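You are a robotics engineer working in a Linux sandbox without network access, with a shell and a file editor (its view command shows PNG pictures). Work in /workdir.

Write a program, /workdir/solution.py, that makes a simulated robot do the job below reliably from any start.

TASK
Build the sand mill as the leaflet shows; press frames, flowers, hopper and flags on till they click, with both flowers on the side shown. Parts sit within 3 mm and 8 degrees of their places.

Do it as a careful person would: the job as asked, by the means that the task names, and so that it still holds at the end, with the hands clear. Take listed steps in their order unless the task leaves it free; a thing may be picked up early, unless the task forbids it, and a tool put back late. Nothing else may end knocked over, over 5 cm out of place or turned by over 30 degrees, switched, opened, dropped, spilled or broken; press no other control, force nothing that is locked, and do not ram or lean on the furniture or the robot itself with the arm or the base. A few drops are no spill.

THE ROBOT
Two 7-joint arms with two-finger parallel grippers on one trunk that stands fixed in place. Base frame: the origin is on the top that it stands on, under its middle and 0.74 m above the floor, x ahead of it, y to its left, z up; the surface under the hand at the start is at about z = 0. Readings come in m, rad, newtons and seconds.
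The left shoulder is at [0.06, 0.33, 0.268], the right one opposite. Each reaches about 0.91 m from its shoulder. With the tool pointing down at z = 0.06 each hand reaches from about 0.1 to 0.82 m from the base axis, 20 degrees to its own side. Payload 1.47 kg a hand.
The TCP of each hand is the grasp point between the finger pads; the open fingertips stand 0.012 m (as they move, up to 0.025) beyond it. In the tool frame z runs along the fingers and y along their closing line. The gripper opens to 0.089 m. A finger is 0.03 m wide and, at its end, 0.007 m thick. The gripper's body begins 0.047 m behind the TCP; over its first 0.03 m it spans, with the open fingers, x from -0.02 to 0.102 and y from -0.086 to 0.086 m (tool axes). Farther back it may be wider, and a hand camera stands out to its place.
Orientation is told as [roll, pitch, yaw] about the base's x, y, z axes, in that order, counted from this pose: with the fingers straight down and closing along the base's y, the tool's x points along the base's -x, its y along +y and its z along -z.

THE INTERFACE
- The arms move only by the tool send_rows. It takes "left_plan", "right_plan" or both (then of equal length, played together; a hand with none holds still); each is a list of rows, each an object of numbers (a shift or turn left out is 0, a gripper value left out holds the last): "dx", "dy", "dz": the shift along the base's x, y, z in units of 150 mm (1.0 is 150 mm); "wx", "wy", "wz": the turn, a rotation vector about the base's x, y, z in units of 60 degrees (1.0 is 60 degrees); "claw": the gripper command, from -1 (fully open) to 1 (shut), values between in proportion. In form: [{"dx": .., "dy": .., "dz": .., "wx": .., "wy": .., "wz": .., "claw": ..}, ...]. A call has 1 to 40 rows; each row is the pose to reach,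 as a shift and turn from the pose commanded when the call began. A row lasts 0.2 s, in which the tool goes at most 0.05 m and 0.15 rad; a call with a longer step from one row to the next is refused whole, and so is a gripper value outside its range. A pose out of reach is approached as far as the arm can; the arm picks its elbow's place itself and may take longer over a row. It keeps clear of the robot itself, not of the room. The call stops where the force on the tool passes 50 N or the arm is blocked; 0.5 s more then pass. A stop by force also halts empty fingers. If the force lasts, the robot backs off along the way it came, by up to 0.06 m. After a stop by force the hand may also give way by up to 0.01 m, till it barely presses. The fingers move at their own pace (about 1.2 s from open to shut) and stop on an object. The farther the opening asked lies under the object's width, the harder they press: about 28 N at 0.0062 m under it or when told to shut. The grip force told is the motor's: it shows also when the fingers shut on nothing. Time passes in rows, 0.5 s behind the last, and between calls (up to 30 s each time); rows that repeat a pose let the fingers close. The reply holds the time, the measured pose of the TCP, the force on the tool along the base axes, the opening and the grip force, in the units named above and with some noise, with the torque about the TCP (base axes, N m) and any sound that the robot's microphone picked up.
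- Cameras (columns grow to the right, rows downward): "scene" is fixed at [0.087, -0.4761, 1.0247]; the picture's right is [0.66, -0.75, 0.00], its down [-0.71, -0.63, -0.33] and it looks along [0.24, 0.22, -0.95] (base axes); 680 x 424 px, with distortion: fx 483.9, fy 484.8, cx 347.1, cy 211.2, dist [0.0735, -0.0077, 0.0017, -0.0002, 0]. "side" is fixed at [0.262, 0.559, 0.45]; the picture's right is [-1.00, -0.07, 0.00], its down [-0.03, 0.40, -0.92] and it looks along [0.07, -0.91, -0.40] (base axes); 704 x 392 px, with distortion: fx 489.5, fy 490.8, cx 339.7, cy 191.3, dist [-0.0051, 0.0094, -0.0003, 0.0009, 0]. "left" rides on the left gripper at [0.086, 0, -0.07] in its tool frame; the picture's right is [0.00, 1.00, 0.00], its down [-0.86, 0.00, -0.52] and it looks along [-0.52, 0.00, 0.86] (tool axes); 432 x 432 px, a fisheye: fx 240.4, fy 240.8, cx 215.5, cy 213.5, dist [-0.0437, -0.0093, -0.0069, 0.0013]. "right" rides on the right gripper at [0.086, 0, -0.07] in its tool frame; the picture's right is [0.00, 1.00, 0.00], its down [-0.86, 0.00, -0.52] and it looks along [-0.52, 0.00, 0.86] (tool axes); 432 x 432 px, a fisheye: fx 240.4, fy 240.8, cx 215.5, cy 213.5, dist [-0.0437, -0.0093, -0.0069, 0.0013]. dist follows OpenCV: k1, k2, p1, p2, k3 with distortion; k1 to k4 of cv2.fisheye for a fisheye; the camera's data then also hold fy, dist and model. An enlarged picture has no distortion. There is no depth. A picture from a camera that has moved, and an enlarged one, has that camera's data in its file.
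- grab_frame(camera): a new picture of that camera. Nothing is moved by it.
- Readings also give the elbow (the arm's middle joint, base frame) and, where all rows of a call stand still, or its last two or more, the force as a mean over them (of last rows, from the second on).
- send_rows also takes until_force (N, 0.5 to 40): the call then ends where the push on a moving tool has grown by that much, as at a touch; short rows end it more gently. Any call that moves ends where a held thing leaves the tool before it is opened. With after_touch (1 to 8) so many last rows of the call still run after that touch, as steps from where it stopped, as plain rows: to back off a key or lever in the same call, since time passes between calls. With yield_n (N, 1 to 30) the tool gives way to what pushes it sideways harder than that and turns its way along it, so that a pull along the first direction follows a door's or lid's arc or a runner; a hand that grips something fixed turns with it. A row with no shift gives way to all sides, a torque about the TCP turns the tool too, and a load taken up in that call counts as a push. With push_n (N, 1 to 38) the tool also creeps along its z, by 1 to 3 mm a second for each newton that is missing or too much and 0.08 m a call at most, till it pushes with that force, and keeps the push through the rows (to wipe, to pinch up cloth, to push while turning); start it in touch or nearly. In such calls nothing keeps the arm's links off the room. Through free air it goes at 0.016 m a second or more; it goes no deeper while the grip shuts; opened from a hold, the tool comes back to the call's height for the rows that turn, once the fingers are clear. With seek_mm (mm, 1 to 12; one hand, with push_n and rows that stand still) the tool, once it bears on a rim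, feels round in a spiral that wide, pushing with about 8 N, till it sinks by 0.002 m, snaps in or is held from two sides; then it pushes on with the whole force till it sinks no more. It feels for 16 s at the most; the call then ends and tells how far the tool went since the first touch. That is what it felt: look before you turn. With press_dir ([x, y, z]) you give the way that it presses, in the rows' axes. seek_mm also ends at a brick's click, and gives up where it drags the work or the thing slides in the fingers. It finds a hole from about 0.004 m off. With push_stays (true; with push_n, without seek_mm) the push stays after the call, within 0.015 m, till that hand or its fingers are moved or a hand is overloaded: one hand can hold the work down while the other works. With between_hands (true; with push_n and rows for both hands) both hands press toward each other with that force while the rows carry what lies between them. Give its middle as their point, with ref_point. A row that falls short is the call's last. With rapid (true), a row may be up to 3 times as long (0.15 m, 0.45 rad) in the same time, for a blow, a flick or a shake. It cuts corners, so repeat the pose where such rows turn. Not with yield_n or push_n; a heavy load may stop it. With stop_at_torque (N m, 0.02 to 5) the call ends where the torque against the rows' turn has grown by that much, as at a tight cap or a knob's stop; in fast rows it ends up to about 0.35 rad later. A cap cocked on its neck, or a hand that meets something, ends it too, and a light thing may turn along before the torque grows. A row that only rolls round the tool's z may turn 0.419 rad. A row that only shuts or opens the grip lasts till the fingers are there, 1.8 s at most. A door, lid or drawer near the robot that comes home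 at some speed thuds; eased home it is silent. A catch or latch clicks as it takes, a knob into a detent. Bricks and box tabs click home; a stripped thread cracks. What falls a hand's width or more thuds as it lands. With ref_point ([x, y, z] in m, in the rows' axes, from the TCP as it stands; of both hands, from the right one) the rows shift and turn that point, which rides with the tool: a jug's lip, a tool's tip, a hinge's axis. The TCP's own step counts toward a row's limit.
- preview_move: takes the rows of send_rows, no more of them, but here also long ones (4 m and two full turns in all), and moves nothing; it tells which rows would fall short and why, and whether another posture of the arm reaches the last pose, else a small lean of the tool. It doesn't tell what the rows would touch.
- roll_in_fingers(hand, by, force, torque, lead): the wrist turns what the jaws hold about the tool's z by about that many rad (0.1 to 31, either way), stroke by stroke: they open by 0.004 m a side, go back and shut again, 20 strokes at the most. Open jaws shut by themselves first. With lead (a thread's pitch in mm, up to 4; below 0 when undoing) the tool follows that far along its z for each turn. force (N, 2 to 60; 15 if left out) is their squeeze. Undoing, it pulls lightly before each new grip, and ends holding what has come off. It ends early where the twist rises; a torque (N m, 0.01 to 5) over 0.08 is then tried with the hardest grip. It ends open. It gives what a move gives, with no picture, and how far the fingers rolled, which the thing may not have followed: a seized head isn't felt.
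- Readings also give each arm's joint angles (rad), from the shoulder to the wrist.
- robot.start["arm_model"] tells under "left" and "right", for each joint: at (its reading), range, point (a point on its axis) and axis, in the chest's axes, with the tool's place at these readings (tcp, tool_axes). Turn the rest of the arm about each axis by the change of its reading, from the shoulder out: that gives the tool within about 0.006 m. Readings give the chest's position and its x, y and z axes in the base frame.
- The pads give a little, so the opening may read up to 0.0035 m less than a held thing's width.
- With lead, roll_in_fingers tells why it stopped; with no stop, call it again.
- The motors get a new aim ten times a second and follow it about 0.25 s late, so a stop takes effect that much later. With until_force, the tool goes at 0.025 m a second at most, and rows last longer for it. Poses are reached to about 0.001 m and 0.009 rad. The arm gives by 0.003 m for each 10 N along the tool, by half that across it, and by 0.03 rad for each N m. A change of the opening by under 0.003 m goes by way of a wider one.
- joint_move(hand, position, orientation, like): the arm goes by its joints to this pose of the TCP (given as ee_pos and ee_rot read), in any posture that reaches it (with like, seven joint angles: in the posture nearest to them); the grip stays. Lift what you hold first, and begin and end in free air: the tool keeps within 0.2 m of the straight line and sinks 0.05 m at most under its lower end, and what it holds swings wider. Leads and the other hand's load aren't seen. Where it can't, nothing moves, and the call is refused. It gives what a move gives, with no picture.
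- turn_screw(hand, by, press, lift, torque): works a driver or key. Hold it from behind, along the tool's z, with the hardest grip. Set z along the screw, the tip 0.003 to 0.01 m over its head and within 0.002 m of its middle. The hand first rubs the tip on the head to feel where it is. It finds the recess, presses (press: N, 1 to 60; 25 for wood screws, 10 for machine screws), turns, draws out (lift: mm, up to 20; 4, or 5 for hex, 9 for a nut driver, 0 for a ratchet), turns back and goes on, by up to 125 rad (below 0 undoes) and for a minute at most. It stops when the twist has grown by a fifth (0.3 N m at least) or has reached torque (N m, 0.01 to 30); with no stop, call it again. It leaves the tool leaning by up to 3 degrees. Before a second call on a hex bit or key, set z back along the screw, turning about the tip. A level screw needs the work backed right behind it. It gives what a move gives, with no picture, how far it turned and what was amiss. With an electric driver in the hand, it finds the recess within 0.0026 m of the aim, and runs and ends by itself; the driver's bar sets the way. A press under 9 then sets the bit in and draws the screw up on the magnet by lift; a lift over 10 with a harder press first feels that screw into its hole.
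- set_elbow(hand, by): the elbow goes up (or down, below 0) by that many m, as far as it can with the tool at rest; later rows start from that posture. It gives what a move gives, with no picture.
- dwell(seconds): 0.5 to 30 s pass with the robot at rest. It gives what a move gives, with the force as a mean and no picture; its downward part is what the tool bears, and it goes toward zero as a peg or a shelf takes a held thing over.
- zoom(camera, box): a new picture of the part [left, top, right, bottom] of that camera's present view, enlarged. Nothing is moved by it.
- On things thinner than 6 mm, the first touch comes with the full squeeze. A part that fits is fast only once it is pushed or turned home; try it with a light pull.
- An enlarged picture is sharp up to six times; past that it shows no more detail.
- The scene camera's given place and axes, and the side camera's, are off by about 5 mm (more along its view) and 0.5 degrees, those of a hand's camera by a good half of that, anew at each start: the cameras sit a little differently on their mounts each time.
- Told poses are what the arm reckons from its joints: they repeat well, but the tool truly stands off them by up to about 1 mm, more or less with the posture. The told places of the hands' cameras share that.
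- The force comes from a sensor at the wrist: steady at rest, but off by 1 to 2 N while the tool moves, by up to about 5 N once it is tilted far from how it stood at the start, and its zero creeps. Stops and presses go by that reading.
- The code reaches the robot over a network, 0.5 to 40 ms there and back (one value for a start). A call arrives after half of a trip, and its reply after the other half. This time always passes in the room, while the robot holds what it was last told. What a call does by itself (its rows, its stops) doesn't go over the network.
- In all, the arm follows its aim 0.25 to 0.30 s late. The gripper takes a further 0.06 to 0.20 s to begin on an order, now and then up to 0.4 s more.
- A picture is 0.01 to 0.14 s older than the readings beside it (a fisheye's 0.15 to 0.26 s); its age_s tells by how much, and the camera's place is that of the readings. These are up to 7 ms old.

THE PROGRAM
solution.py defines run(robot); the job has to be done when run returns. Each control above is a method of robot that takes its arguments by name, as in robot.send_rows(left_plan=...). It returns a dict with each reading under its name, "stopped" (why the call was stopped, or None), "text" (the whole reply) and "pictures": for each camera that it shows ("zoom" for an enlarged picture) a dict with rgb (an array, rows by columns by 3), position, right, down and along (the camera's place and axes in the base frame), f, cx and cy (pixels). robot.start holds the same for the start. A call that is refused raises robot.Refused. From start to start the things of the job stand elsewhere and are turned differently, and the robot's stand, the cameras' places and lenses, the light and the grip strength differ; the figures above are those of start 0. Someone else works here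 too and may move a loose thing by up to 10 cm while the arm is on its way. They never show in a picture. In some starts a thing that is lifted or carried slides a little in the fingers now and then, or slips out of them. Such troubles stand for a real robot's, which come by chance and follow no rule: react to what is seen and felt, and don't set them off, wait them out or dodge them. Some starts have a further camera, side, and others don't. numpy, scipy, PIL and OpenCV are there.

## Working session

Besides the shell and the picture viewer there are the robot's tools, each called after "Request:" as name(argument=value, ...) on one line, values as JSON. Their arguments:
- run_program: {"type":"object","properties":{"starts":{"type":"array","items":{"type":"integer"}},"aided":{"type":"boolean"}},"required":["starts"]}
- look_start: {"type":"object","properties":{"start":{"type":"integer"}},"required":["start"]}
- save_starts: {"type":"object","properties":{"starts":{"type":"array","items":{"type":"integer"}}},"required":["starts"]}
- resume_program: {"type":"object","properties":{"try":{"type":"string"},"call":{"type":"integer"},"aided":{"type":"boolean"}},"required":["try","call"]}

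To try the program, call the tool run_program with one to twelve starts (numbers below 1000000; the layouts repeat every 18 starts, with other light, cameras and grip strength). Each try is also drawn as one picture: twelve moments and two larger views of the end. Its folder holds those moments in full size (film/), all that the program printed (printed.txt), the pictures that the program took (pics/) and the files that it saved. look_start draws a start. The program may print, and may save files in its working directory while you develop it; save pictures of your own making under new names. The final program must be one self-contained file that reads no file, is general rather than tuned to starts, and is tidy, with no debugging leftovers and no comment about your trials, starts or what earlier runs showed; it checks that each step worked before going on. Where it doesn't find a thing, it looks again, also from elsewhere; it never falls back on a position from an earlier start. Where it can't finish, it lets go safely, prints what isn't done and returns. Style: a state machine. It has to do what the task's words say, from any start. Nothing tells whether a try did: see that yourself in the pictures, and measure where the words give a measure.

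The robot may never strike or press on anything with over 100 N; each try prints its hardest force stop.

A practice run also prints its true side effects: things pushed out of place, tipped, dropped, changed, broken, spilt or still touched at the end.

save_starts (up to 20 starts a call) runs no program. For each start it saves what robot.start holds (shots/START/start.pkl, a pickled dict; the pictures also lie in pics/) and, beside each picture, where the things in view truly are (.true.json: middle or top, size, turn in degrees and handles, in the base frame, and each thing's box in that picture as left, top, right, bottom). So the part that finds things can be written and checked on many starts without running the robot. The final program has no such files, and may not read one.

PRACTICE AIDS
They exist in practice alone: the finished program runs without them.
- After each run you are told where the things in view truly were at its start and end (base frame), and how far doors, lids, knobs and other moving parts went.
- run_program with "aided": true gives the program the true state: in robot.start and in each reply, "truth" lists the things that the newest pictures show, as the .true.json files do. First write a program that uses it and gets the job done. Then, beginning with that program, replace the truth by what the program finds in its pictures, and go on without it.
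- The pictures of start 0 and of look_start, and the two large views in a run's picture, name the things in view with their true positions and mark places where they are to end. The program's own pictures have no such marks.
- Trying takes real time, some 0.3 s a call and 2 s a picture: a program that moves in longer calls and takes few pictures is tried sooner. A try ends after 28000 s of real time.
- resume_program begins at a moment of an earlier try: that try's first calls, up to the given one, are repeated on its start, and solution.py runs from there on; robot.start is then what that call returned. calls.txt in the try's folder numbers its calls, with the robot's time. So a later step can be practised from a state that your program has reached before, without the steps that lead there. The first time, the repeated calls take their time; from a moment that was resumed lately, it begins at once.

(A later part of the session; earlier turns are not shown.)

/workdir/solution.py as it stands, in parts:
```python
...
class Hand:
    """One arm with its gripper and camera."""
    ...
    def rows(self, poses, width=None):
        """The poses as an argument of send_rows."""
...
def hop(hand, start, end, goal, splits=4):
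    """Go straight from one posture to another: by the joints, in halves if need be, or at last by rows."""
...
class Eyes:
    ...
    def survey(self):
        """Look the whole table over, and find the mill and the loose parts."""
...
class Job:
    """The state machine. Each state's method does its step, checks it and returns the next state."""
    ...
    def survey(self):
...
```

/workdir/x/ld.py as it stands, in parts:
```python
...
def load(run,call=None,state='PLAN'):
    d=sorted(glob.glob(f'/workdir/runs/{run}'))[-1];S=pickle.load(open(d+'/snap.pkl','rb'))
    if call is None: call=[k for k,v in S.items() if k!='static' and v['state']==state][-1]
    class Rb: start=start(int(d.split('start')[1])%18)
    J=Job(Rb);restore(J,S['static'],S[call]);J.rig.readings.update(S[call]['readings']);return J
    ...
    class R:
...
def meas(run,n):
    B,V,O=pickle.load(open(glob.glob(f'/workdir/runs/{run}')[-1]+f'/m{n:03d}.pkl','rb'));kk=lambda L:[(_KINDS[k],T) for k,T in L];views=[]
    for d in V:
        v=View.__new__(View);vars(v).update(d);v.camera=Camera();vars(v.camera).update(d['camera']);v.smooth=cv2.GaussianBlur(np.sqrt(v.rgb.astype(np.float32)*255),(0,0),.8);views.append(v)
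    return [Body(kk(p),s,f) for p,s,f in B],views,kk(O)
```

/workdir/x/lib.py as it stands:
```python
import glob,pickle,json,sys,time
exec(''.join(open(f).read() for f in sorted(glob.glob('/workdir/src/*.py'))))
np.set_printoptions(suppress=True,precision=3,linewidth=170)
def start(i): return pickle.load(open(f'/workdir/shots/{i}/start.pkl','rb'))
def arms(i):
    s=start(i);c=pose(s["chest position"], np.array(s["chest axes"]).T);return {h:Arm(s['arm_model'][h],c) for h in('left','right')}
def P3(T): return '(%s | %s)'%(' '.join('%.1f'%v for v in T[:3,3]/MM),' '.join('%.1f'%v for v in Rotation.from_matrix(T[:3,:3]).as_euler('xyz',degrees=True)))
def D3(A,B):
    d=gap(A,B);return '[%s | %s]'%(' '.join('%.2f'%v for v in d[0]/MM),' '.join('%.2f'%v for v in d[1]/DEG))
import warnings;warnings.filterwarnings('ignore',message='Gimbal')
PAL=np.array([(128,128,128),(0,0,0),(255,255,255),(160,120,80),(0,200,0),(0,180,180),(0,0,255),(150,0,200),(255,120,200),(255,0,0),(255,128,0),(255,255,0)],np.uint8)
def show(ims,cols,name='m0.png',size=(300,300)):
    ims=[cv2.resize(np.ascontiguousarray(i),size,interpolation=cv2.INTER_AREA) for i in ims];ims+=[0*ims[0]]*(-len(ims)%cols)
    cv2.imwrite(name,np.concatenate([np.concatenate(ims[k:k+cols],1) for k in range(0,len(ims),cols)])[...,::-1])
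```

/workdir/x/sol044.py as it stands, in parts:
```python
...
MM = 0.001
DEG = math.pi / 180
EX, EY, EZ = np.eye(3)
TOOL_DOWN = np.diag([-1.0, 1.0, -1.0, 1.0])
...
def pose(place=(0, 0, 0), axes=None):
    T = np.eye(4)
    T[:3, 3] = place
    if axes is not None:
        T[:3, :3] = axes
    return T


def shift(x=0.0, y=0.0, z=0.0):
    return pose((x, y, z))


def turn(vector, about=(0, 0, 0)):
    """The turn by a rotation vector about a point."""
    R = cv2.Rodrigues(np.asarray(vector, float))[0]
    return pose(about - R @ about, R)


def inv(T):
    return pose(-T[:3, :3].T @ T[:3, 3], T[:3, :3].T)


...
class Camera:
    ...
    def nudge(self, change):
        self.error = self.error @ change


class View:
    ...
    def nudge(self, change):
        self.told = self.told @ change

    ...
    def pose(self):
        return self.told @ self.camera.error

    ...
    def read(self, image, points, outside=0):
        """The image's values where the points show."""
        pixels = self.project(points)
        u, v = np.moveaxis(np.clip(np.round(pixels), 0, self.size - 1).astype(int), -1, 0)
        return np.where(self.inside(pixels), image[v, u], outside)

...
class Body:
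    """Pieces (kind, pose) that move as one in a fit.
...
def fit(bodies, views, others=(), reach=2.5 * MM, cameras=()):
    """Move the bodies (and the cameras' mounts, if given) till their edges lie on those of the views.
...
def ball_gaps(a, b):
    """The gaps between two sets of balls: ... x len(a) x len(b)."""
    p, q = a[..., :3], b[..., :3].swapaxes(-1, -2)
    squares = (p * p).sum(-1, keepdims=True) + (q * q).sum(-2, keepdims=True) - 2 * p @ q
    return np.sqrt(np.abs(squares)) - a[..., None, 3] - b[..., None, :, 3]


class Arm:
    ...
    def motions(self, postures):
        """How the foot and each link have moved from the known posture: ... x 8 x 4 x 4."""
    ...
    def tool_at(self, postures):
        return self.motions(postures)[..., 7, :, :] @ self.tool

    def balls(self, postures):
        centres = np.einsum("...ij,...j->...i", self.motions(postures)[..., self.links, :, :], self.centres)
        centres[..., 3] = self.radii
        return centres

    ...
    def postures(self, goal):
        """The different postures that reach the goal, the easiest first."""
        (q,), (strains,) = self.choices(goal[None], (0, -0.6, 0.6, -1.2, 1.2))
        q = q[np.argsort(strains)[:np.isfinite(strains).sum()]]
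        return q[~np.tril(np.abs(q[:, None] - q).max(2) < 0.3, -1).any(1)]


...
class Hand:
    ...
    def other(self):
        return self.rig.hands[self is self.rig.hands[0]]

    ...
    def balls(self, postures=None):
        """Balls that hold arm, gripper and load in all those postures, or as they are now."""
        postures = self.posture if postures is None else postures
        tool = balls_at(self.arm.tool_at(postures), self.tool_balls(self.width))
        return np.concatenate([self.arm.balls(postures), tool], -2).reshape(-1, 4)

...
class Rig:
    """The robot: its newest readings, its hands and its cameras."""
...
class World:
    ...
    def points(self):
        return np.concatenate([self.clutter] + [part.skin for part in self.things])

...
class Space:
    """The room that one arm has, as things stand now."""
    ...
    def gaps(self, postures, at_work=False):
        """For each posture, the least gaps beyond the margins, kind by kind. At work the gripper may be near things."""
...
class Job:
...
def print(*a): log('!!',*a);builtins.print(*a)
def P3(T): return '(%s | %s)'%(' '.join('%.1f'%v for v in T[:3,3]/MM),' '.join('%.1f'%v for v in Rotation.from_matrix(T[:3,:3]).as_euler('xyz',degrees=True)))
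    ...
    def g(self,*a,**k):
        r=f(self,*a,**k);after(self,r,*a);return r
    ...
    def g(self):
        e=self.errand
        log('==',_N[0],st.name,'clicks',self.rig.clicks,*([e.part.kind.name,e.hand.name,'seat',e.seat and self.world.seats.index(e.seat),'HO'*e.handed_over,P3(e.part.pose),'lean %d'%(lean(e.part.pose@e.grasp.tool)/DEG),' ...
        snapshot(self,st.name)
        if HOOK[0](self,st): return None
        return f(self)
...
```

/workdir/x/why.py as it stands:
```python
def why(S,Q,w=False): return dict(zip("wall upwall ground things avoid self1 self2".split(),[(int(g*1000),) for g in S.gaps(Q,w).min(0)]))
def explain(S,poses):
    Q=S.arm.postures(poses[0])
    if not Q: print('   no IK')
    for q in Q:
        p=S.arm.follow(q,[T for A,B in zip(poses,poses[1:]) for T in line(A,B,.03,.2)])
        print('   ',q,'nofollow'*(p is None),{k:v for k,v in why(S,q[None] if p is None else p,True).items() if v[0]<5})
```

View /workdir/m.png

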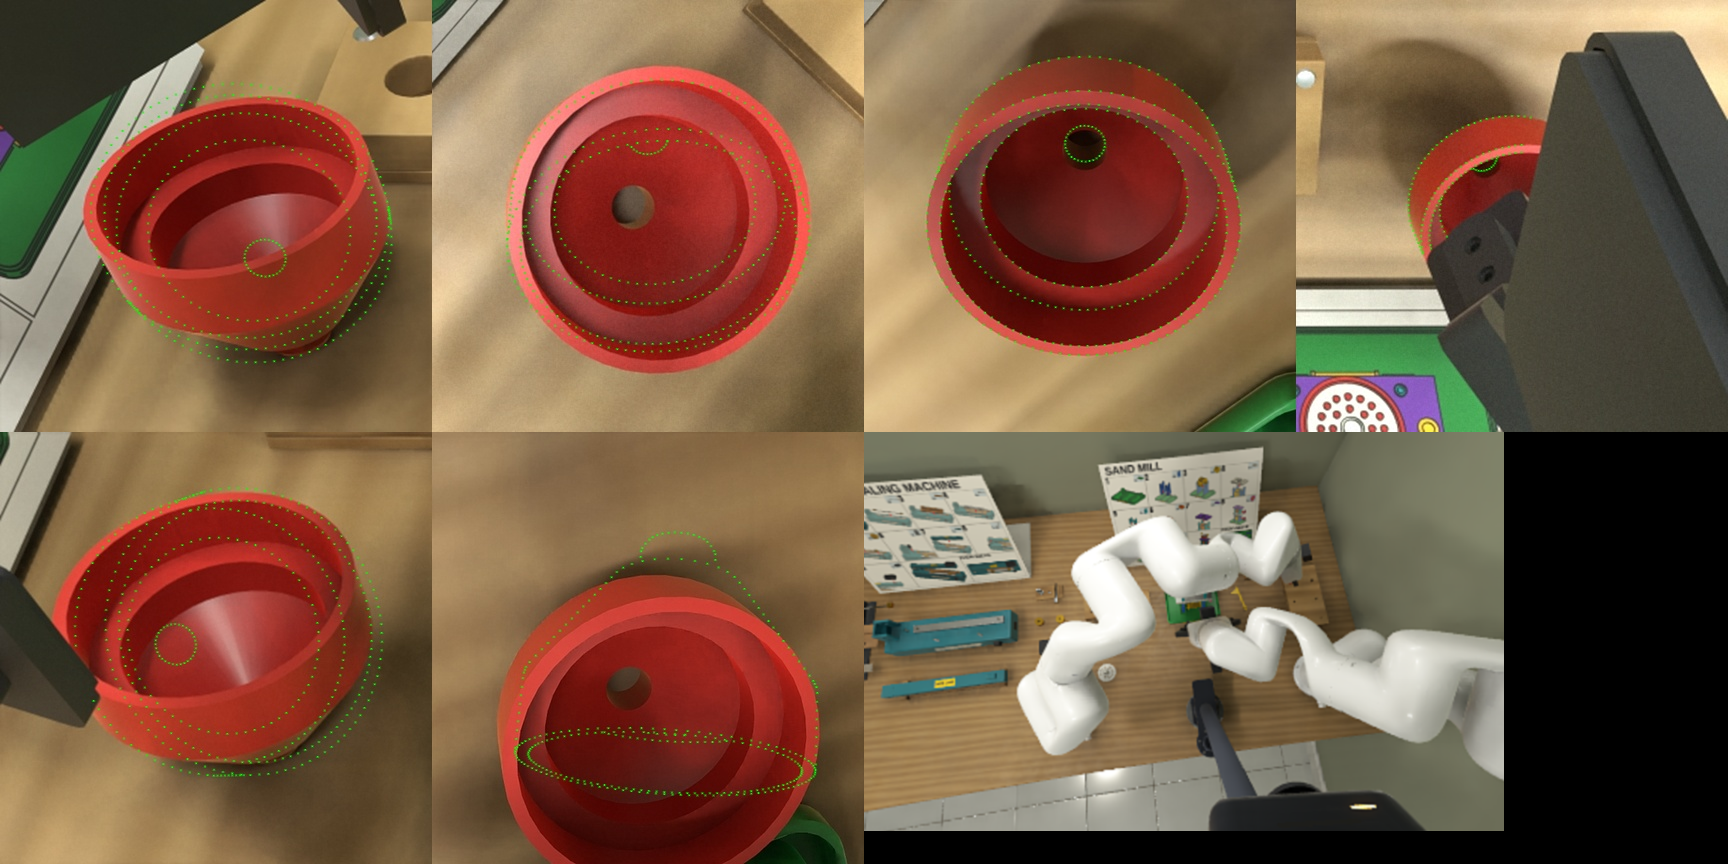

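```bash
cd /workdir && python3 - <<'E'
import re,glob,numpy as np,pickle
np.set_printoptions(suppress=True,precision=2,linewidth=200)
Q=[];ref=0
for f in glob.glob('runs/04[34]*/out.txt')+glob.glob('runs/03[5-7]*/out.txt'):
    for l in open(f):
        ref+='REFUSED' in l
        m=re.search(r'joint_move +(\w+) .* q\[(.*?)\] dq ([\d.]+)',l)
        if m:
            q=list(map(float,m.group(2).split()));Q.append(q+[float(m.group(3))])
            if Q[-1][-1]>.14 and 'held thing' not in l: print(f[5:17],m.group(1),np.array(Q[-1]),re.findall('LIKE \[.*?\]',l))
Q=np.array(Q);print(len(Q),ref);G=Q[Q[:,7]<.14]
print(np.percentile(G,[0,.3,1,5,95,99,99.7,100],axis=0));print(G[G[:,5]>2.5])
s=pickle.load(open('shots/0/start.pkl','rb'));print(s['arm_model']['right']['range'])
E
```

```text
043_start75/ left [ 0.83 -0.01  0.18  2.5   0.    0.66  0.98  0.18] []
043_start75/ right [ 0.79 -0.11  0.14  2.19  0.01  1.06  0.93  0.15] []
043_start75/ right [ 0.79 -0.11  0.15  2.18  0.01  1.06  0.93  0.15] []
044_start93/ left [ 0.68  0.06  0.28  2.23 -0.03  0.85  0.97  0.28] []
044_start93/ right [0.21 0.05 0.12 1.91 0.33 1.68 0.07 0.2 ] []
044_start93/ right [ 0.21 -0.96  0.18  2.02 -0.04  1.8   2.04  1.42] ['LIKE [-0.29 -1.3   0.19  2.75  1.38  2.93  0.91]']
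044_start102 left [ 0.63 -0.01  0.2   2.11  0.15  0.76  0.92  0.17] []
044_start102 left [ 1.05  0.04  0.18  1.94 -0.45  1.1  -0.84  0.18] []
044_start102 left [ 1.16 -0.03  0.36  2.19 -0.8   1.03 -1.26  0.37] []
044_start102 left [0.78 0.02 0.17 1.77 0.   1.34 0.94 0.17] []
043_start74/ right [ 0.78  0.04  0.21  2.44 -0.01  0.67 -0.63  0.21] []
043_start74/ left [ 0.78 -0.04  0.18  2.35  0.01  0.83  0.96  0.18] []
043_start74/ left [ 1.18  0.   -0.16  2.17 -0.15  1.19 -0.49  0.16] []
044_start91/ left [ 0.73  0.03  0.27  2.03 -0.01  1.08  1.    0.27] []
044_start95/ left [ 0.63 -0.06  0.15  2.14  0.07  0.92  0.93  0.19] []
044_start95/ left [ 0.75  0.03  0.29  2.03 -0.01  1.08  1.05  0.29] []
044_start103 right [-3.03 -0.78  0.    1.69  0.56  2.16  1.46  1.6 ] []
044_start103 left [0.91 0.01 0.21 1.96 0.11 0.85 2.8  0.21] []
044_start97/ left [ 0.46 -0.8   0.07  1.97 -2.38 -1.46  2.02  2.94] []
044_start97/ left [ 0.14  0.02 -0.16  2.43  0.01  0.68  0.24  0.16] []
043_start76/ right [-0.33  0.01  0.03  2.6   1.98 -0.42  2.14  0.18] []
043_start81/ right [ 0.64 -0.75  0.59  2.    0.08  1.19 -2.66  0.33] []
043_start81/ left [ 0.78  0.03  0.15  1.96 -0.01  1.16 -0.73  0.15] []
043_start81/ left [ 0.53 -0.02 -0.34  2.64  1.46  1.22 -2.59  0.34] []
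043_start81/ left [ 0.71  0.03  0.1   1.84 -0.09  1.23 -0.17  0.19] []
043_start81/ left [ 0.76  0.01  0.17  1.87 -0.    1.26 -0.19  0.17] []
044_start99/ left [ 0.72  0.08  0.16  2.21 -0.02  0.85  0.8   0.16] []
044_start99/ right [ 0.07  0.03 -0.16  2.82  1.41  1.07 -2.81  0.16] []
044_start99/ left [ 0.39 -0.01 -0.19  2.64  1.47  1.22 -2.59  0.19] []
044_start99/ left [ 0.46  0.03 -0.29  2.62  1.48  1.27 -2.63  0.3 ] []
044_start105 left [ 0.68  0.07  0.24  2.03 -0.17  0.89  0.91  0.22] []
044_start105 left [ 1.02  0.11 -0.13  2.55  0.71  1.06 -2.19  0.15] []
043_start78/ left [ 1.36 -0.01  0.2   2.31 -0.86  0.96 -1.11  0.2 ] []
044_start94/ left [ 1.06 -0.05  0.18  2.55  0.46  0.64 -0.21  0.18] []
036_start8/o left [ 0.72 -0.    0.27  2.07 -0.01  1.07  0.99  0.27] []
036_start8/o left [ 1.33  0.04  0.23  2.35 -0.92  0.92 -1.03  0.22] []
036_start8/o right [ 0.12  0.01 -0.34  2.81  1.17  1.12 -2.77  0.34] []
036_start8/o left [ 1.32  0.04  0.23  2.35 -0.92  0.92 -1.02  0.23] []
035_start11/ left [0.67 0.09 0.09 2.09 0.05 0.9  1.13 0.16] []
035_start0/o left [ 1.24 -0.09  0.16  2.05 -0.28  0.99 -2.13  0.17] []
035_start0/o left [ 1.18 -0.04  0.2   2.2  -0.83  0.68 -1.71  0.2 ] []
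036_start11/ left [0.64 0.06 0.2  2.07 0.12 0.83 0.94 0.23] []
036_start11/ left [0.52 0.07 0.04 1.98 0.31 1.   0.2  0.15] []
036_start11/ left [ 0.8  -0.06 -0.18  2.4  -0.02  0.8   0.63  0.18] []
036_start11/ left [ 1.2   0.05  0.21  2.22 -0.32  0.97  0.1   0.2 ] []
037_start16/ left [ 0.8  -0.06 -0.18  2.4  -0.02  0.79  0.64  0.18] []
037_start16/ right [0.8  0.02 0.14 2.21 1.19 0.64 1.31 0.15] []
037_start0/o right [-0.69 -0.06 -0.31  2.59  0.21  0.9   0.58  0.21] []
037_start0/o right [ 0.51  0.06 -0.2   2.33  1.18  1.52  0.76  0.2 ] []
037_start11/ left [ 0.69  0.05  0.26  2.14 -0.02  0.81  0.95  0.16] []
037_start11/ right [ 0.23 -0.03 -0.2   2.44  0.    0.72  0.07  0.2 ] []
037_start8/o left [0.77 0.   0.22 2.06 0.   1.07 0.98 0.22] []
037_start8/o right [ 0.47  0.04  0.2   2.13 -0.38  1.18 -0.8   0.21] []
037_start8/o right [ 0.14  0.06 -0.19  1.97  0.03  1.14 -0.3   0.19] []
037_start8/o right [ 0.33 -1.38  0.15  2.27  0.13  2.31 -2.17  3.1 ] []
3723 67
[[-2.12 -1.46 -1.82  0.68 -1.61 -1.13 -2.94  0.  ]
 [-1.31 -1.29 -0.82  0.95 -1.21 -0.64 -2.91  0.  ]
 [-1.   -1.24 -0.61  1.2  -0.93  0.34 -2.8   0.  ]
 [-0.65 -1.07 -0.17  1.57 -0.5   0.67 -2.54  0.  ]
 [ 1.36  0.48  0.56  2.79  0.85  2.01  2.47  0.08]
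 [ 1.78  0.78  0.69  2.97  1.77  2.15  2.77  0.12]
 [ 2.26  0.9   0.82  3.01  2.15  2.35  2.89  0.13]
 [ 2.72  1.1   1.15  3.05  2.45  2.8   2.95  0.13]]
[[-0.02 -1.04  0.5   2.02 -0.39  2.8  -0.04  0.02]
 [ 0.01 -1.24 -0.15  2.54  0.63  2.61 -1.14  0.02]
 [ 0.01 -0.76  0.57  2.02 -0.56  2.64  1.48  0.03]
 [ 2.12 -0.54  0.27  2.11 -1.16  2.57  0.63  0.11]
 [-0.36 -0.61  0.12  2.17  0.06  2.59 -0.12  0.02]
 [-1.25 -1.03  0.26  2.18 -0.17  2.55 -0.88  0.07]]
[[-3.05433, 3.05433], [-2.02458, 2.05949], [-3.05433, 3.05433], [-0.05236, 3.15905], [-3.05433, 3.05433], [-1.65806, 3.10669], [-3.05433, 3.05433]]<stdin>:10: SyntaxWarning: invalid escape sequence '\['
```

```bash
cd /workdir && grep -B2 -A1 -E "dq 1.60" runs/044_start103/out.txt | cut -c1-180;  grep -B2 -A1 -E "dq 2.94" runs/044_start97/out.txt | cut -c1-180; cat > x/t4.py <<'E'
exec(open('/workdir/x/ld.py').read())
for run,h,pat in (('044_start103',1,'dq 1.60'),('044_start97',0,'dq 2.94'),('044_start93',1,'dq 1.42')):
    L=open(f'runs/{run}/out.txt').read().split('\n');i=[k for k,l in enumerate(L) if pat in l][0]
    n=int(re.search(r'#(\d+)',L[i]).group(1));S=pickle.load(open(f'runs/{run}/snap.pkl','rb'));c=max(k for k in S if k!='static' and k<n)
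    J=load(run,c);H=J.hands[h];qq=lambda l:np.array(re.search(r'q\[(.*?)\]',l).group(1).split(),float)
    o=[l for l in L[:i] if 'joint_move  '+H.other.name in l]
    if o and int(re.search(r'#(\d+)',o[-1]).group(1))>c: J.rig.readings[H.other.name+'_joint angles']=qq(o[-1])
    T=H.arm.tool_at(qq(L[i]) if '93' not in run else np.array([-0.29,-1.3,0.19,2.75,1.38,2.93,0.91]));Sp=Space(J.world,H,H.other.balls());print(run,P3(T@TOOL_DOWN))
    for q in H.arm.postures(T): print('  ',q,(Sp.gaps(q[None])[0]/MM).astype(int))
E
OMP_NUM_THREADS=1 python3 x/t4.py
```

```text
== 0 SURVEY clicks 0
   #1 t=2.4 cpu 0.4 joint_move  left (212.5 282.4 364.8 | -0.1 10.9 -19.9) F[0.3, 0.0, -0.1] w88.8/0 q[1.26 -1.07 -0.42 2.29 -0.27 2.02 -2.51] dq 0.01
   #2 t=5.4 cpu 0.6 joint_move  right (-48.8 -475.9 574.7 | -12.0 -23.6 -55.4) F[-0.3, -0.2, 0.0] w88.8/0 q[-3.03 -0.78 0.00 1.69 0.56 2.16 1.46] dq 1.60
   #3 t=7.8 cpu 0.0 joint_move  right (146.6 -547.0 482.3 | -11.0 -9.6 42.6) F[-0.1, 0.0, -0.1] w88.8/0 q[-1.53 -0.73 0.02 1.94 0.28 1.88 1.00] dq 0.04
   #786 t=1220.8 cpu 0.1 joint_move  right (449.1 -148.1 192.1 | 4.3 9.3 -171.8) F[0.4, -0.1, 0.4] w6.3/27 q[0.57 -0.18 -0.08 2.38 -0.19 0.82 0.48] dq 0.03
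   #787 t=1223.5 cpu 0.0 joint_move  right (259.5 168.3 396.2 | -7.0 46.4 -77.4) F[-0.1, -1.7, 0.3] w6.3/27 q[0.96 -0.16 0.00 1.99 0.83 0.98 -1.24] dq 0.01
   #788 t=1229.9 cpu 1.1 joint_move  left (91.1 98.6 515.4 | -12.8 47.5 73.8) F[-0.6, -0.3, 0.2] w18.9/0 q[0.46 -0.80 0.07 1.97 -2.38 -1.46 2.02] dq 2.94
   #789 t=1231.8 cpu 0.0 joint_move  left (253.6 64.0 740.4 | -119.9 53.8 17.6) F[-0.7, 0.1, -0.2] w18.9/0 q[0.34 -0.91 0.02 2.12 -1.61 -0.45 1.22] dq 0.01
044_start103 (-48.9 -474.5 573.8 | -11.6 -23.7 -55.7)
   [-1.665 -0.943 -0.254  1.752 -0.027  1.893  2.282] [ 292  475  329 1000   53  145  161]
044_start97 (89.7 98.2 517.7 | -13.6 47.8 73.1)
   [ 1.463 -1.31  -0.048  2.398  0.049  1.2   -0.329] [ 490  587  253 1000   86   93  230]
   [-0.01  -1.336  0.057  2.283  1.003  1.92  -1.251] [ 516  621  247 1000   86  103  172]
   [-0.47  -1.343  0.015  2.241  1.163  2.287 -1.434] [ 516  582  245 1000   86  107  131]
   [ 1.898 -1.343 -0.114  2.385 -0.332  1.257  0.023] [ 400  512  245 1000   86   95  228]
044_start93 (-55.6 -139.4 438.9 | -58.4 -69.0 -143.8)
   [ 0.416 -1.26  -0.033  2.8    1.312  2.31   1.122] [ -91   19  263 1000   49   41  119]
```

```bash
cd /workdir && cat > x/e2.py <<'E'
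np.set_printoptions(suppress=True,precision=2,linewidth=200)
def probe(H,q1):
    q0=H.posture;T0=H.aim;A=H.arm;print('from',q0,'to',q1)
    print(H.rig.robot.preview_move(**H.rows(A.tool_at(np.linspace(q0,q1,30))))['text'][:260])
    H.jump(q1,A.tool_at(q1));print('whole',H.posture)
    H.jump(q0,T0);print('back',H.posture)
    for s in (.5,.75,.9,1):
        q=q0+s*(q1-q0)
        try: H.jump(q,A.tool_at(q));print(s,H.posture-q)
        except Trouble as e: print(s,e)
def run(robot):
    J=Job(robot);L,R=J.hands
    if J.world.low[1]>-.78:
        for H,q in ((R,[0.072,-0.901,0.206,1.904,0.234,2.065,2.508]),(L,[1.02,0.3,0.03,1.54,-0.23,1.49,-0.47]),(L,[1.02,0.49,0.03,1.54,-0.23,1.49,-0.47])):
            q=np.array(q);hop(H,H.posture,q,H.arm.tool_at(q))
        probe(R,np.array([-0.29,-1.3,0.19,2.75,1.38,2.93,0.91]))
    else:
        j=Hand.jump
        def jump(self,q,T):
            if self is R:
                Hand.jump=j;probe(R,q);raise KeyError
            j(self,q,T)
        Hand.jump=jump
        try: J.survey()
        except KeyError: pass
E
cat src/*.py x/e2.py > solution.py
```

```text
(no output)
```

Request:
run_program(starts=[0,103], aided=true)

```text
start 0: the program ran to its end; ended at 24 s after 11 calls; force stops 0; side effects: none; picture: runs/046_start0/film.png
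truly, at the start (base frame, m): green mill base middle [0.35, -0.245, 0.014], turned -89.0 degrees; white mill floor middle [0.265, -0.455, 0.008], turned -90.0 degrees; purple mill roof middle [0.382, -0.444, 0.008], turned 57.0 degrees; yellow mill wheel middle [0.153, -0.165, 0.031], turned 173.0 degrees; orange mill wheel middle [0.269, 0.058, 0.023], turned 180.0 degrees; red toy spade middle [0.39, -0.562, 0.053], turned -90.0 degrees; blue toy rake middle [0.39, -0.628, 0.048], turned -90.0 degrees; white sieve middle [0.208, -0.321, 0.014], turned -178.0 degrees; tall blue frame middle [0.395, 0.04, 0.055], turned -90.0 degrees; short teal frame middle [0.395, -0.01, 0.046], turned -90.0 degrees; tall blue frame middle [0.395, -0.06, 0.055], turned -90.0 degrees; short teal frame middle [0.395, -0.11, 0.046], turned -90.0 degrees; pink flower middle [0.326, -0.595, 0.03], turned -84.0 degrees; yellow flag middle [0.209, -0.373, 0.005], turned 18.0 degrees; pink flower middle [0.27, -0.613, 0.03], turned -90.0 degrees; yellow flag middle [0.307, -0.336, 0.007], turned -8.0 degrees
truly, at the end (base frame, m): green mill base middle [0.35, -0.245, 0.014], turned -89.0 degrees; white mill floor middle [0.265, -0.455, 0.008], turned -90.0 degrees; purple mill roof middle [0.382, -0.444, 0.008], turned 57.0 degrees; yellow mill wheel middle [0.153, -0.165, 0.031], turned 173.0 degrees; orange mill wheel middle [0.269, 0.058, 0.023], turned 180.0 degrees; red toy spade middle [0.39, -0.562, 0.053], turned -90.0 degrees; blue toy rake middle [0.39, -0.628, 0.048], turned -90.0 degrees; white sieve middle [0.208, -0.321, 0.014], turned -178.0 degrees; tall blue frame middle [0.395, 0.04, 0.055], turned -90.0 degrees; short teal frame middle [0.395, -0.01, 0.046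], turned -90.0 degrees; tall blue frame middle [0.395, -0.06, 0.055], turned -90.0 degrees; short teal frame middle [0.395, -0.11, 0.046], turned -90.0 degrees; pink flower middle [0.326, -0.595, 0.03], turned -84.0 degrees; yellow flag middle [0.209, -0.373, 0.005], turned 18.0 degrees; pink flower middle [0.27, -0.613, 0.03], turned -90.0 degrees; yellow flag middle [0.307, -0.336, 0.007], turned -8.0 degrees
from [ 0.08 -0.9   0.2   1.91  0.23  2.06  2.52] to [-0.29 -1.3   0.19  2.75  1.38  2.93  0.91]
every row is in reach
whole [ 1.97 -0.97 -0.69  2.6  -2.26 -1.08 -1.97]
back [ 0.07 -0.9   0.21  1.9   0.24  2.06  2.51]
0.5 [-0. -0.  0.  0. -0.  0.  0.]
0.75 [ 0.02  0.   -0.    0.    0.   -0.02  0.01]
0.9 [ 0.03  0.   -0.01  0.01  0.   -0.03  0.02]
1 [ 0.17  0.02 -0.05  0.02 -0.   -0.15  0.06]

start 103: the program ran to its end; ended at 12 s after 8 calls; force stops 0; side effects: none; picture: runs/046_start103/film.png
truly, at the start (base frame, m): green mill base middle [0.321, -0.357, 0.014], turned -94.0 degrees; white mill floor middle [0.148, -0.475, 0.008], turned 156.0 degrees; purple mill roof middle [0.291, -0.567, 0.008], turned -83.0 degrees; yellow mill wheel middle [0.159, -0.251, 0.031], turned 177.0 degrees; orange mill wheel middle [0.187, -0.14, 0.023], turned -170.0 degrees; red toy spade middle [0.39, -0.662, 0.053], turned -90.0 degrees; blue toy rake middle [0.39, -0.728, 0.048], turned -90.0 degrees; white sieve middle [0.168, -0.38, 0.014], turned 22.0 degrees; tall blue frame middle [0.395, -0.06, 0.055], turned -90.0 degrees; short teal frame middle [0.395, -0.11, 0.046], turned -90.0 degrees; tall blue frame middle [0.395, -0.16, 0.055], turned -90.0 degrees; short teal frame middle [0.395, -0.21, 0.046], turned -90.0 degrees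; pink flower middle [0.34, -0.664, 0.03], turned -93.0 degrees; yellow flag middle [0.205, -0.651, 0.004], turned 100.0 degrees; pink flower middle [0.27, -0.728, 0.03], turned -90.0 degrees; yellow flag middle [0.154, -0.719, 0.004], turned 101.0 degrees
truly, at the end (base frame, m): green mill base middle [0.321, -0.357, 0.014], turned -94.0 degrees; white mill floor middle [0.148, -0.475, 0.008], turned 156.0 degrees; purple mill roof middle [0.291, -0.567, 0.008], turned -83.0 degrees; yellow mill wheel middle [0.159, -0.251, 0.031], turned 177.0 degrees; orange mill wheel middle [0.187, -0.14, 0.023], turned -170.0 degrees; red toy spade middle [0.39, -0.662, 0.053], turned -90.0 degrees; blue toy rake middle [0.39, -0.728, 0.048], turned -90.0 degrees; white sieve middle [0.168, -0.38, 0.014], turned 22.0 degrees; tall blue frame middle [0.395, -0.06, 0.055], turned -90.0 degrees; short teal frame middle [0.395, -0.11, 0.046], turned -90.0 degrees; tall blue frame middle [0.395, -0.16, 0.055], turned -90.0 degrees; short teal frame middle [0.395, -0.21, 0.046], turned -90.0 degrees; pink flower middle [0.34, -0.664, 0.03], turned -93.0 degrees; yellow flag middle [0.205, -0.651, 0.004], turned 100.0 degrees; pink flower middle [0.27, -0.728, 0.03], turned -90.0 degrees; yellow flag middle [0.154, -0.719, 0.004], turned 101.0 degrees
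from [-1.58 -0.24  0.03  2.23  0.01  1.15  1.58] to [-1.43 -0.99 -0.26  1.75 -0.15  1.91  2.44]
every row is in reach
whole [-3.02 -0.78  0.    1.69  0.56  2.16  1.46]
back [-1.55 -0.24 -0.    2.24  0.    1.15  1.59]
0.5 [ 0.02 -0.01 -0.01  0.   -0.   -0.01  0.01]
0.75 [-0.    0.   -0.   -0.    0.01  0.   -0.01]
0.9 [-0.02 -0.    0.    0.01  0.01 -0.01 -0.01]
1 [-0.02  0.    0.    0.    0.01 -0.   -0.02]
```

```bash
cd /workdir && cp x/sol044.py solution.py
cat > x/t4.py <<'E'
exec(open('/workdir/x/lib.py').read())
class Rb: start=start(0)
A=Rig(Rb).hands[1].arm
def fw(q):
    q=np.array(q,float);q[...,0]=0;return ((A.motions(q)[...,5,:,:]@np.r_[A.points[5],1])[...,:2]-A.shoulder[:2])/MM
for q in ([-0.29,-1.3,0.19,2.75,1.38,2.93,0.91],[-1.43,-0.99,-0.26,1.75,-0.15,1.91,2.44],[-0.01,-1.336,0.057,2.283,1.003,1.92,-1.251],[1.463,-1.31,-0.048,2.398,0.049,1.2,-0.329],[0.33,-1.38,0.15,2.27,0.13,2.31,-2.17]): print(fw(q))
Q=np.array([list(map(float,m.split())) for f in glob.glob('runs/044*/out.txt') for m in re.findall(r'q\[(.*?)\] dq 0\.',open(f).read())])
print(len(Q),np.histogram(fw(Q)[:,0],[-300,-50,0,25,50,75,100,150,900]))
E
OMP_NUM_THREADS=1 python3 x/t4.py; sed -n '/^class View/,/^class Matches/p' src/d_view.py | grep -A14 "def shows"; sed -n '/^class Body/,/^class Matches/p' src/d_view.py | head -30;  sed -n '/^def fit/,$p' src/d_view.py; sed -n '/def glide/,/def feel/p' src/f_hand.py
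```

```text
[61.19  48.151]
[ -43.728 -103.629]
[-40.1    20.687]
[ -2.234 -16.336]
[-61.077  54.509]
1578 (array([   0,   23,   19,   79,   31,   47,  150, 1229]), array([-300,  -50,    0,   25,   50,   75,  100,  150,  900]))
    def shows(self, points, triangles=NOTHING.triangles):
        """Which points lie in the picture, hidden neither by the robot nor by the triangles."""
        eye = self.eye
        rays, centres = points - eye, self.balls[:, :3] - eye
        share = np.clip(rays @ centres.T / (rays ** 2).sum(1)[:, None], 0, 1)
        clear = (np.linalg.norm(share[..., None] * rays[:, None] - centres, axis=2) > self.balls[:, 3]).all(1)
        clear &= self.inside(self.project(points), 4)
        clear[clear] = ~hidden(points[clear], eye, np.concatenate([triangles, self.triangles]))
        return clear

    def silhouette(self, triangles):
        a, b, c = np.moveaxis(triangles - self.eye, 1, 0)
        corners = self.project(triangles[(np.cross(b, a) * c).sum(1) > 0])
        image = np.zeros(self.rgb.shape[:2], np.uint8)
        for t in np.round(corners[(np.abs(corners) < 4000).all((1, 2))] * 16).astype(np.int32):
class Body:
    """Pieces (kind, pose) that move as one in a fit.

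    sigma tells how far they may be off (mm and degrees) along and about the axes of the frame.
    After a fit, score is the share of their visible edge that the pictures confirm.
    """

    def __init__(self, pieces, sigma, frame=None, only_in=None):
        self.pieces, self.sigma, self.only_in = list(pieces), sigma, only_in
        kind, T = self.pieces[0]
        self.frame = pose(apply(T, kind.middle)) if frame is None else frame
        self.score, self.points = 0.0, 0

    @property
    def pose(self):
        return self.pieces[0][1]

    def nudge(self, change):
        motion = self.frame @ change @ inv(self.frame)
        self.pieces = [(kind, motion @ T) for kind, T in self.pieces]
        self.frame = self.frame @ change


def triangles_of(pieces):
    return np.concatenate([NOTHING.triangles] + [apply(T, kind.mesh.triangles) for kind, T in pieces])


def fit(bodies, views, others=(), reach=2.5 * MM, cameras=()):
    """Move the bodies (and the cameras' mounts, if given) till their edges lie on those of the views.

def fit(bodies, views, others=(), reach=2.5 * MM, cameras=()):
    """Move the bodies (and the cameras' mounts, if given) till their edges lie on those of the views.

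    The other pieces only hide things.
    """
    views = {view: view.copy() for view in views}
    pairs = [(body, views[view]) for body in bodies for view in views if body.only_in in (None, view)]
    unknowns = [*bodies, *views.values(), *cameras]
    column = {id(thing): slice(6 * i, 6 * i + 6) for i, thing in enumerate(unknowns)}
    sigma = np.maximum([thing.sigma for thing in unknowns], 1e-3) * np.repeat([MM, DEG], 3)
    stiffness, state = sigma.ravel() ** -2.0, np.zeros(sigma.size)
    for width in np.geomspace(reach, 0.25 * MM, 2 + int(math.log2(reach / (0.25 * MM)))):
        cover = triangles_of([piece for body in bodies for piece in body.pieces] + list(others))
        terms = []
        for body, view in pairs:
            matches = Matches(view, body, cover, width)
            if len(matches.points):
                J = np.zeros((len(matches.points), sigma.size))
                J[:, column[id(body)]] = matches.jacobian(body.frame)
                for thing in (view, view.camera):
                    if id(thing) in column:
                        J[:, column[id(thing)]] = -matches.jacobian(view.pose)
                terms.append((body, matches, J))
        step = np.zeros(sigma.size)
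        for _ in range(8):
            normal, target = np.diag(stiffness), -stiffness * state
            for _, matches, J in terms:
                offsets, _, weights = matches.pull(J @ step, width)
                normal += J.T @ (J * weights[:, None])
                target += J.T @ (weights * offsets)
            step = np.linalg.solve(normal, target)
        state += step
        for thing, change in zip(unknowns, step.reshape(-1, 6)):
            thing.nudge(pose(change[:3]) @ turn(change[3:]))
    for body in bodies:
        sure = np.concatenate([[]] + [m.pull(J @ step, width)[1] for b, m, J in terms if b is body])
        body.score, body.points = sure.sum() / (len(sure) + 4), len(sure)


    def glide(self, goal, step=15 * MM, width=None, **options):
        """Go straight to the goal. Tells whether a touch that the options wait for ended it."""
        for _ in range(6):
            poses = line(self.aim, goal, step, 0.1)
            stopped = self.rig.call("send_rows", **self.rows(poses[:40], width), **options)["stopped"]
            if not stopped:
                self.aim = poses[:40][-1]
                if len(poses) <= 40:
                    return False
            elif "as much as was asked" in stopped:
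                way = unit(gap(self.aim, goal)[0])
                self.aim = moved(self.aim, way * (gap(self.aim, self.pose)[0] @ way))
                return True
            else:
                self.aim = self.pose
                if self.load or "left the tool" not in stopped:
                    break
        raise (Refusal if stopped == OUT_OF_REACH else Lost)(f"the {self.name} hand was stopped: {stopped}")

    def feel(self, goal, force=3, step=1 * MM):
```

```bash
cd /workdir && cat > x/t4.py <<'E'
exec(open('/workdir/x/ld.py').read())
import time
B,V,O=meas('044_start95',59);b=B[0];F=b.frame;out=[];t=time.time()
for dx,dz,a in itertools.product((-8,0,8),(-5,0,5),(-12,0,12)):
    c=Body(b.pieces,b.sigma,F);c.nudge(shift(dx*MM,0,dz*MM)@turn(EY*a*DEG));fit([c],V,O,3*MM);fit([c],V,O,2*MM)
    out.append((round(c.score,2),c.points,dx,dz,a,P3(inv(F)@c.pose@inv(b.pose)@F)))
print(time.time()-t,'gravity in tool',-F[2,:3])
for o in sorted(out)[::-1][:7]: print(o)
J=load('044_start94',268);L,R=J.hands;g=ball_gaps(L.balls(),R.balls());print(g.min(),np.unravel_index(g.argmin(),g.shape),R.posture)
E
OMP_NUM_THREADS=1 python3 x/t4.py; grep -h -E "PICK_UP.*flower|fit.* flower" runs/044_start97/out.txt | awk '!/ 5[0-9]\.. \|| 13[0-9]\.. \|/' | cut -c1-130; cat runs/04[34]*/out.txt | grep -B2 HOLD | grep fit | awk 'NR%2==1' | python3 -c "
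import sys,re,collections
D=collections.defaultdict(list)
for l in sys.stdin:
    m=re.search(r'fit\d+ (.*) s ([\d.]+) c.*moved \[(.*)\|(.*)\]',l);v=list(map(float,m.group(3).split()));a=list(map(float,m.group(4).split()));D[m.group(1)].append(float(m.group(2)))
    if max(map(abs,v))>3 or 4<max(map(abs,a))<60: print(l.strip()[:40],v,a)
for k,v in D.items(): v.sort();print(k,v[:3],v[len(v)//2],end='; ')
"
```

```text
1.4061503410339355 gravity in tool [0.875 0.321 0.362]
(np.float64(0.72), 205, 0, 0, 12, '(0.9 0.6 3.7 | -2.0 20.3 -0.5)')
(np.float64(0.69), 203, 0, 5, 12, '(0.7 0.7 3.9 | -1.6 20.1 -0.7)')
(np.float64(0.67), 195, -8, 5, 12, '(-4.3 0.7 7.3 | -2.7 17.7 -1.0)')
(np.float64(0.6), 208, -8, 0, 12, '(-6.2 1.7 3.0 | -2.1 13.7 -0.3)')
(np.float64(0.6), 193, 0, -5, 12, '(3.0 0.4 -3.3 | -2.6 17.4 -2.1)')
(np.float64(0.57), 217, -8, -5, 12, '(-4.8 2.1 -0.3 | -1.8 12.7 -0.3)')
(np.float64(0.55), 221, 8, 5, 12, '(8.5 0.3 4.7 | -2.0 13.0 -0.8)')
0.003999844489420104 (np.int64(45), np.int64(9)) [-0.962 -0.824  0.     2.525  0.227  1.672  0.782]
== 335 PICK_UP clicks 2 flower left seat None  (240.4 -316.6 21.9 | -0.0 0.0 23.6) lean 0 cost 0.1
  fit35 flower s 0.82 c 0.95 n 436 v2 (240.7 -317.2 22.0 | 0.0 0.0 23.7) moved [0.3 -0.6 -0.0 | 0.0 0.0 0.1]
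!! PICK_UP: the fingers did not close on the flower
== 345 PICK_UP clicks 2 flower left seat None  (240.7 -317.2 22.0 | 0.0 0.0 23.7) lean 20 cost 1.0
  fit36 flower s 0.06 c 0.01 n 292 v2 (237.2 -324.5 22.0 | 0.0 0.0 29.6) moved [-3.6 -7.3 0.0 | 0.0 0.0 5.9]
!! PICK_UP: the flower is not where it was expected
== 386 PICK_UP clicks 2 flower right seat None  (300.1 -350.1 21.9 | -0.0 0.0 20.0) lean 0 cost 1.0
  fit37 flower s 0.82 c 0.92 n 436 v2 (299.7 -350.2 21.9 | -0.0 -0.0 20.1) moved [-0.5 -0.1 -0.1 | -0.0 -0.0 0.1]
  fit38 flower s 0.79 c 0.84 n 424 v2 (180.0 -89.4 -0.1 | -0.0 -0.0 -69.8) moved [-0.1 0.8 -0.1 | -0.0 -0.0 -0.0]
== 407 PICK_UP clicks 2 flower left seat None  (180.0 -89.4 -0.1 | -0.0 -0.0 -69.8) lean 0 cost 0.0
  fit39 flower s 0.83 c 0.99 n 349 v2 (179.5 -88.7 0.0 | -0.0 0.0 -69.8) moved [-0.5 0.7 0.0 | 0.0 0.0 0.0]
  fit40 flower s 0.82 c 1.00 n 427 v2 (159.5 -70.8 -0.0 | -0.0 0.0 -69.8) moved [-0.5 -0.4 -0.0 | 0.0 0.0 -0.0]
== 428 PICK_UP clicks 2 flower left seat None  (159.5 -70.8 -0.0 | -0.0 0.0 -69.8) lean 0 cost 0.1
  fit41 flower s 0.84 c 1.00 n 419 v2 (159.8 -70.6 -0.0 | -0.0 0.0 -69.8) moved [0.3 0.2 -0.0 | 0.0 0.0 0.0]
  fit42 flower s 0.82 c 1.00 n 432 v2 (159.6 -70.5 -0.0 | -0.0 0.0 -114.8) moved [-0.5 -0.2 -0.0 | 0.0 0.0 0.0]
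== 446 PICK_UP clicks 2 flower right seat 9  (159.6 -70.5 -0.0 | -0.0 0.0 -114.8) lean 39 cost 5.6
  fit43 flower s 0.80 c 0.93 n 224 v2 (158.7 -71.0 -0.1 | -0.0 -0.0 -114.7) moved [-0.9 -0.5 -0.1 | 0.0 0.0 0.1]
== 498 PICK_UP clicks 3 flower left seat None  (233.6 -377.4 21.9 | -0.0 0.0 31.8) lean 20 cost 1.1
  fit48 flower s 0.83 c 0.96 n 301 v2 (233.5 -376.9 21.9 | 0.0 -0.0 31.9) moved [-0.0 0.5 -0.1 | 0.0 0.0 0.1]
  fit49 flower s 0.81 c 0.99 n 213 v2 (239.5 -209.2 0.0 | -0.0 0.0 -148.3) moved [-0.5 1.0 0.0 | 0.0 -0.0 -0.2]
== 523 PICK_UP clicks 3 flower right seat 10  (239.5 -209.2 0.0 | -0.0 0.0 -148.3) lean 19 cost 5.8
  fit50 flower s 0.81 c 1.00 n 433 v2 (238.8 -209.1 -0.1 | 0.0 -0.0 -148.4) moved [-0.7 0.1 -0.1 | -0.0 0.0 -0.0]
fit9 blue frame s 0.69 c 0.91 n 421 v2 ( [-0.8, -0.2, -4.9] [-0.3, -0.0, -0.5]
fit29 orange wheel s 0.43 c 0.88 n 467 v [3.4, -0.3, 0.8] [-0.6, -0.9, -2.3]
fit10 blue frame s 0.73 c 0.92 n 394 v2  [0.3, -0.3, -3.9] [0.2, -0.2, -0.1]
fit18 floor s 0.68 c 0.97 n 745 v2 (317. [-0.6, -0.2, -3.9] [-0.0, -0.0, -0.1]
fit16 floor s 0.71 c 0.97 n 766 v2 (318. [0.2, -0.0, -0.5] [-9.9, 2.5, 0.8]
fit14 floor s 0.65 c 0.98 n 739 v2 (346. [-0.9, -1.1, -4.4] [-0.0, -0.1, 0.0]
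fit53 spade s 0.57 c 0.82 n 174 v2 (393. [-1.2, 0.6, -4.4] [0.4, 0.5, 0.6]
blue frame [0.65, 0.66, 0.67] 0.71; yellow wheel [0.68, 0.69, 0.73] 0.78; floor [0.64, 0.65, 0.67] 0.7; teal frame [0.71, 0.72, 0.72] 0.78; orange wheel [0.43, 0.69, 0.71] 0.75; roof [0.76, 0.77, 0.78] 0.8; flower [0.6, 0.63, 0.65] 0.7; hopper [0.69, 0.71, 0.71] 0.77; rake [0.48, 0.5, 0.5] 0.57; spade [0.53, 0.55, 0.55] 0.63; flag [0.49, 0.5, 0.51] 0.65; sieve [0.55, 0.55, 0.56] 0.61; 
```

```bash
cd /workdir && cp -r src x/src044 && sed -n '/^def frame_mesh/,/^def stand_mesh/p' src/c_parts.py | grep -v '^$'; grep -n "^POLE\|^PENNANT" src/c_parts.py
```

```text
def frame_mesh(tenon, notch, top):
    outline = mirrored([(tenon, -10), (tenon, 0), (27.8, 0), (23.8, notch), (27.8, top),
                        (12, top), (3.8, notch + 11.5), (3.8, notch)])
    peg = lathe((2.95, top), (2.95, top + 5.6), (1.8, top + 7.2), n=12)
    return slab(outline, 3.85) + peg.copies((-21, 21))
def wheel_mesh(r):
    discs = prism(circle(r, 32), -19, -17) + prism(circle(r, 32), 17, 19)
    paddles = prism(circle(r - 2, 8), -17, 17).edgeless()
    short_end = lathe((2, -36), (3, -34.5), (3, -25), (6.5, -25), (6.5, -19), n=16)
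    long_end = lathe((6.5, 19), (6.5, 25), (3, 25), (3, 45.5), (2, 47), n=16)
    return discs + paddles + short_end + long_end
def plate_mesh(collar, bore, opening, opening_x):
    mesh = prism(oblong(50, 29), 0, 12) + prism(circle(collar), 12, 16)
    for z, collar_z, facing in ((12, 16, 1), (0, 0, -1)):
        mesh += hole(circle(bore), collar_z, facing) + hole(opening, z, facing).copies((-opening_x, opening_x))
        mesh += hole(circle(3.65, 12), z, facing).copies((-30, 30), (-21, 21))
    return mesh
def flower_mesh():
    petal = np.linspace(-90 * DEG, 90 * DEG, 9)[:-1]
    outline = np.array([[12.75 * math.cos(b) + 7.3 * math.cos(a + b), 12.75 * math.sin(b) + 7.3 * math.sin(a + b)]
                        for b in np.arange(6) * 60 * DEG for a in petal])
    return prism(circle(7.4), 0, 9) + prism(outline, 9, 14) + prism(circle(9), 14, 15) + hole(circle(6), 15)
def hopper_mesh():
    return lathe((6.8, 0), (7.8, 1.5), (7.8, 9), (13.4, 9), (29.1, 31.2), (29.1, 47), (26.6, 47),
                 (26.6, 35.2), (20.5, 35.2), (4.5, 9), n=32)
def sieve_mesh():
    return prism(circle(25, 32), 0, 3.5) + lathe((6.5, 3.5), (6.5, 26), (5.1, 28), n=16)
POLE = lathe((2, -9), (3, -7.5), (3, 0), (5.6, 0), (5.6, 3), (3.4, 3), (3.4, 72), n=16)
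PENNANT = slab([(2, 48.5), (25, 58.5), (2, 68.5)], 1).at(turn(EZ * 90 * DEG))
def handle_mesh(length):
    """A tool's handle. Its foot is hidden whenever it stands."""
    return lathe((2.8, 0), (3.8, 1.5), (3.8, 18), n=16).edgeless() + lathe((3.8, 18), (3.8, length), n=16)
def spade_mesh():
    return handle_mesh(58.8) + slab(mirrored([(7.8, 58.8), (14.5, 64), (14.5, 87.5), (6, 98)]), 1.9)
def rake_mesh():
    head = prism(oblong(15.9, 1.9), 59.7, 70.2) + prism(oblong(1.8, 1.9), 70.2, 88).copies(np.linspace(-14, 14, 4))
    return handle_mesh(59.7) + head
def stand_mesh():
56:POLE = lathe((2, -9), (3, -7.5), (3, 0), (5.6, 0), (5.6, 3), (3.4, 3), (3.4, 72), n=16)
57:PENNANT = slab([(2, 48.5), (25, 58.5), (2, 68.5)], 1).at(turn(EZ * 90 * DEG))
```

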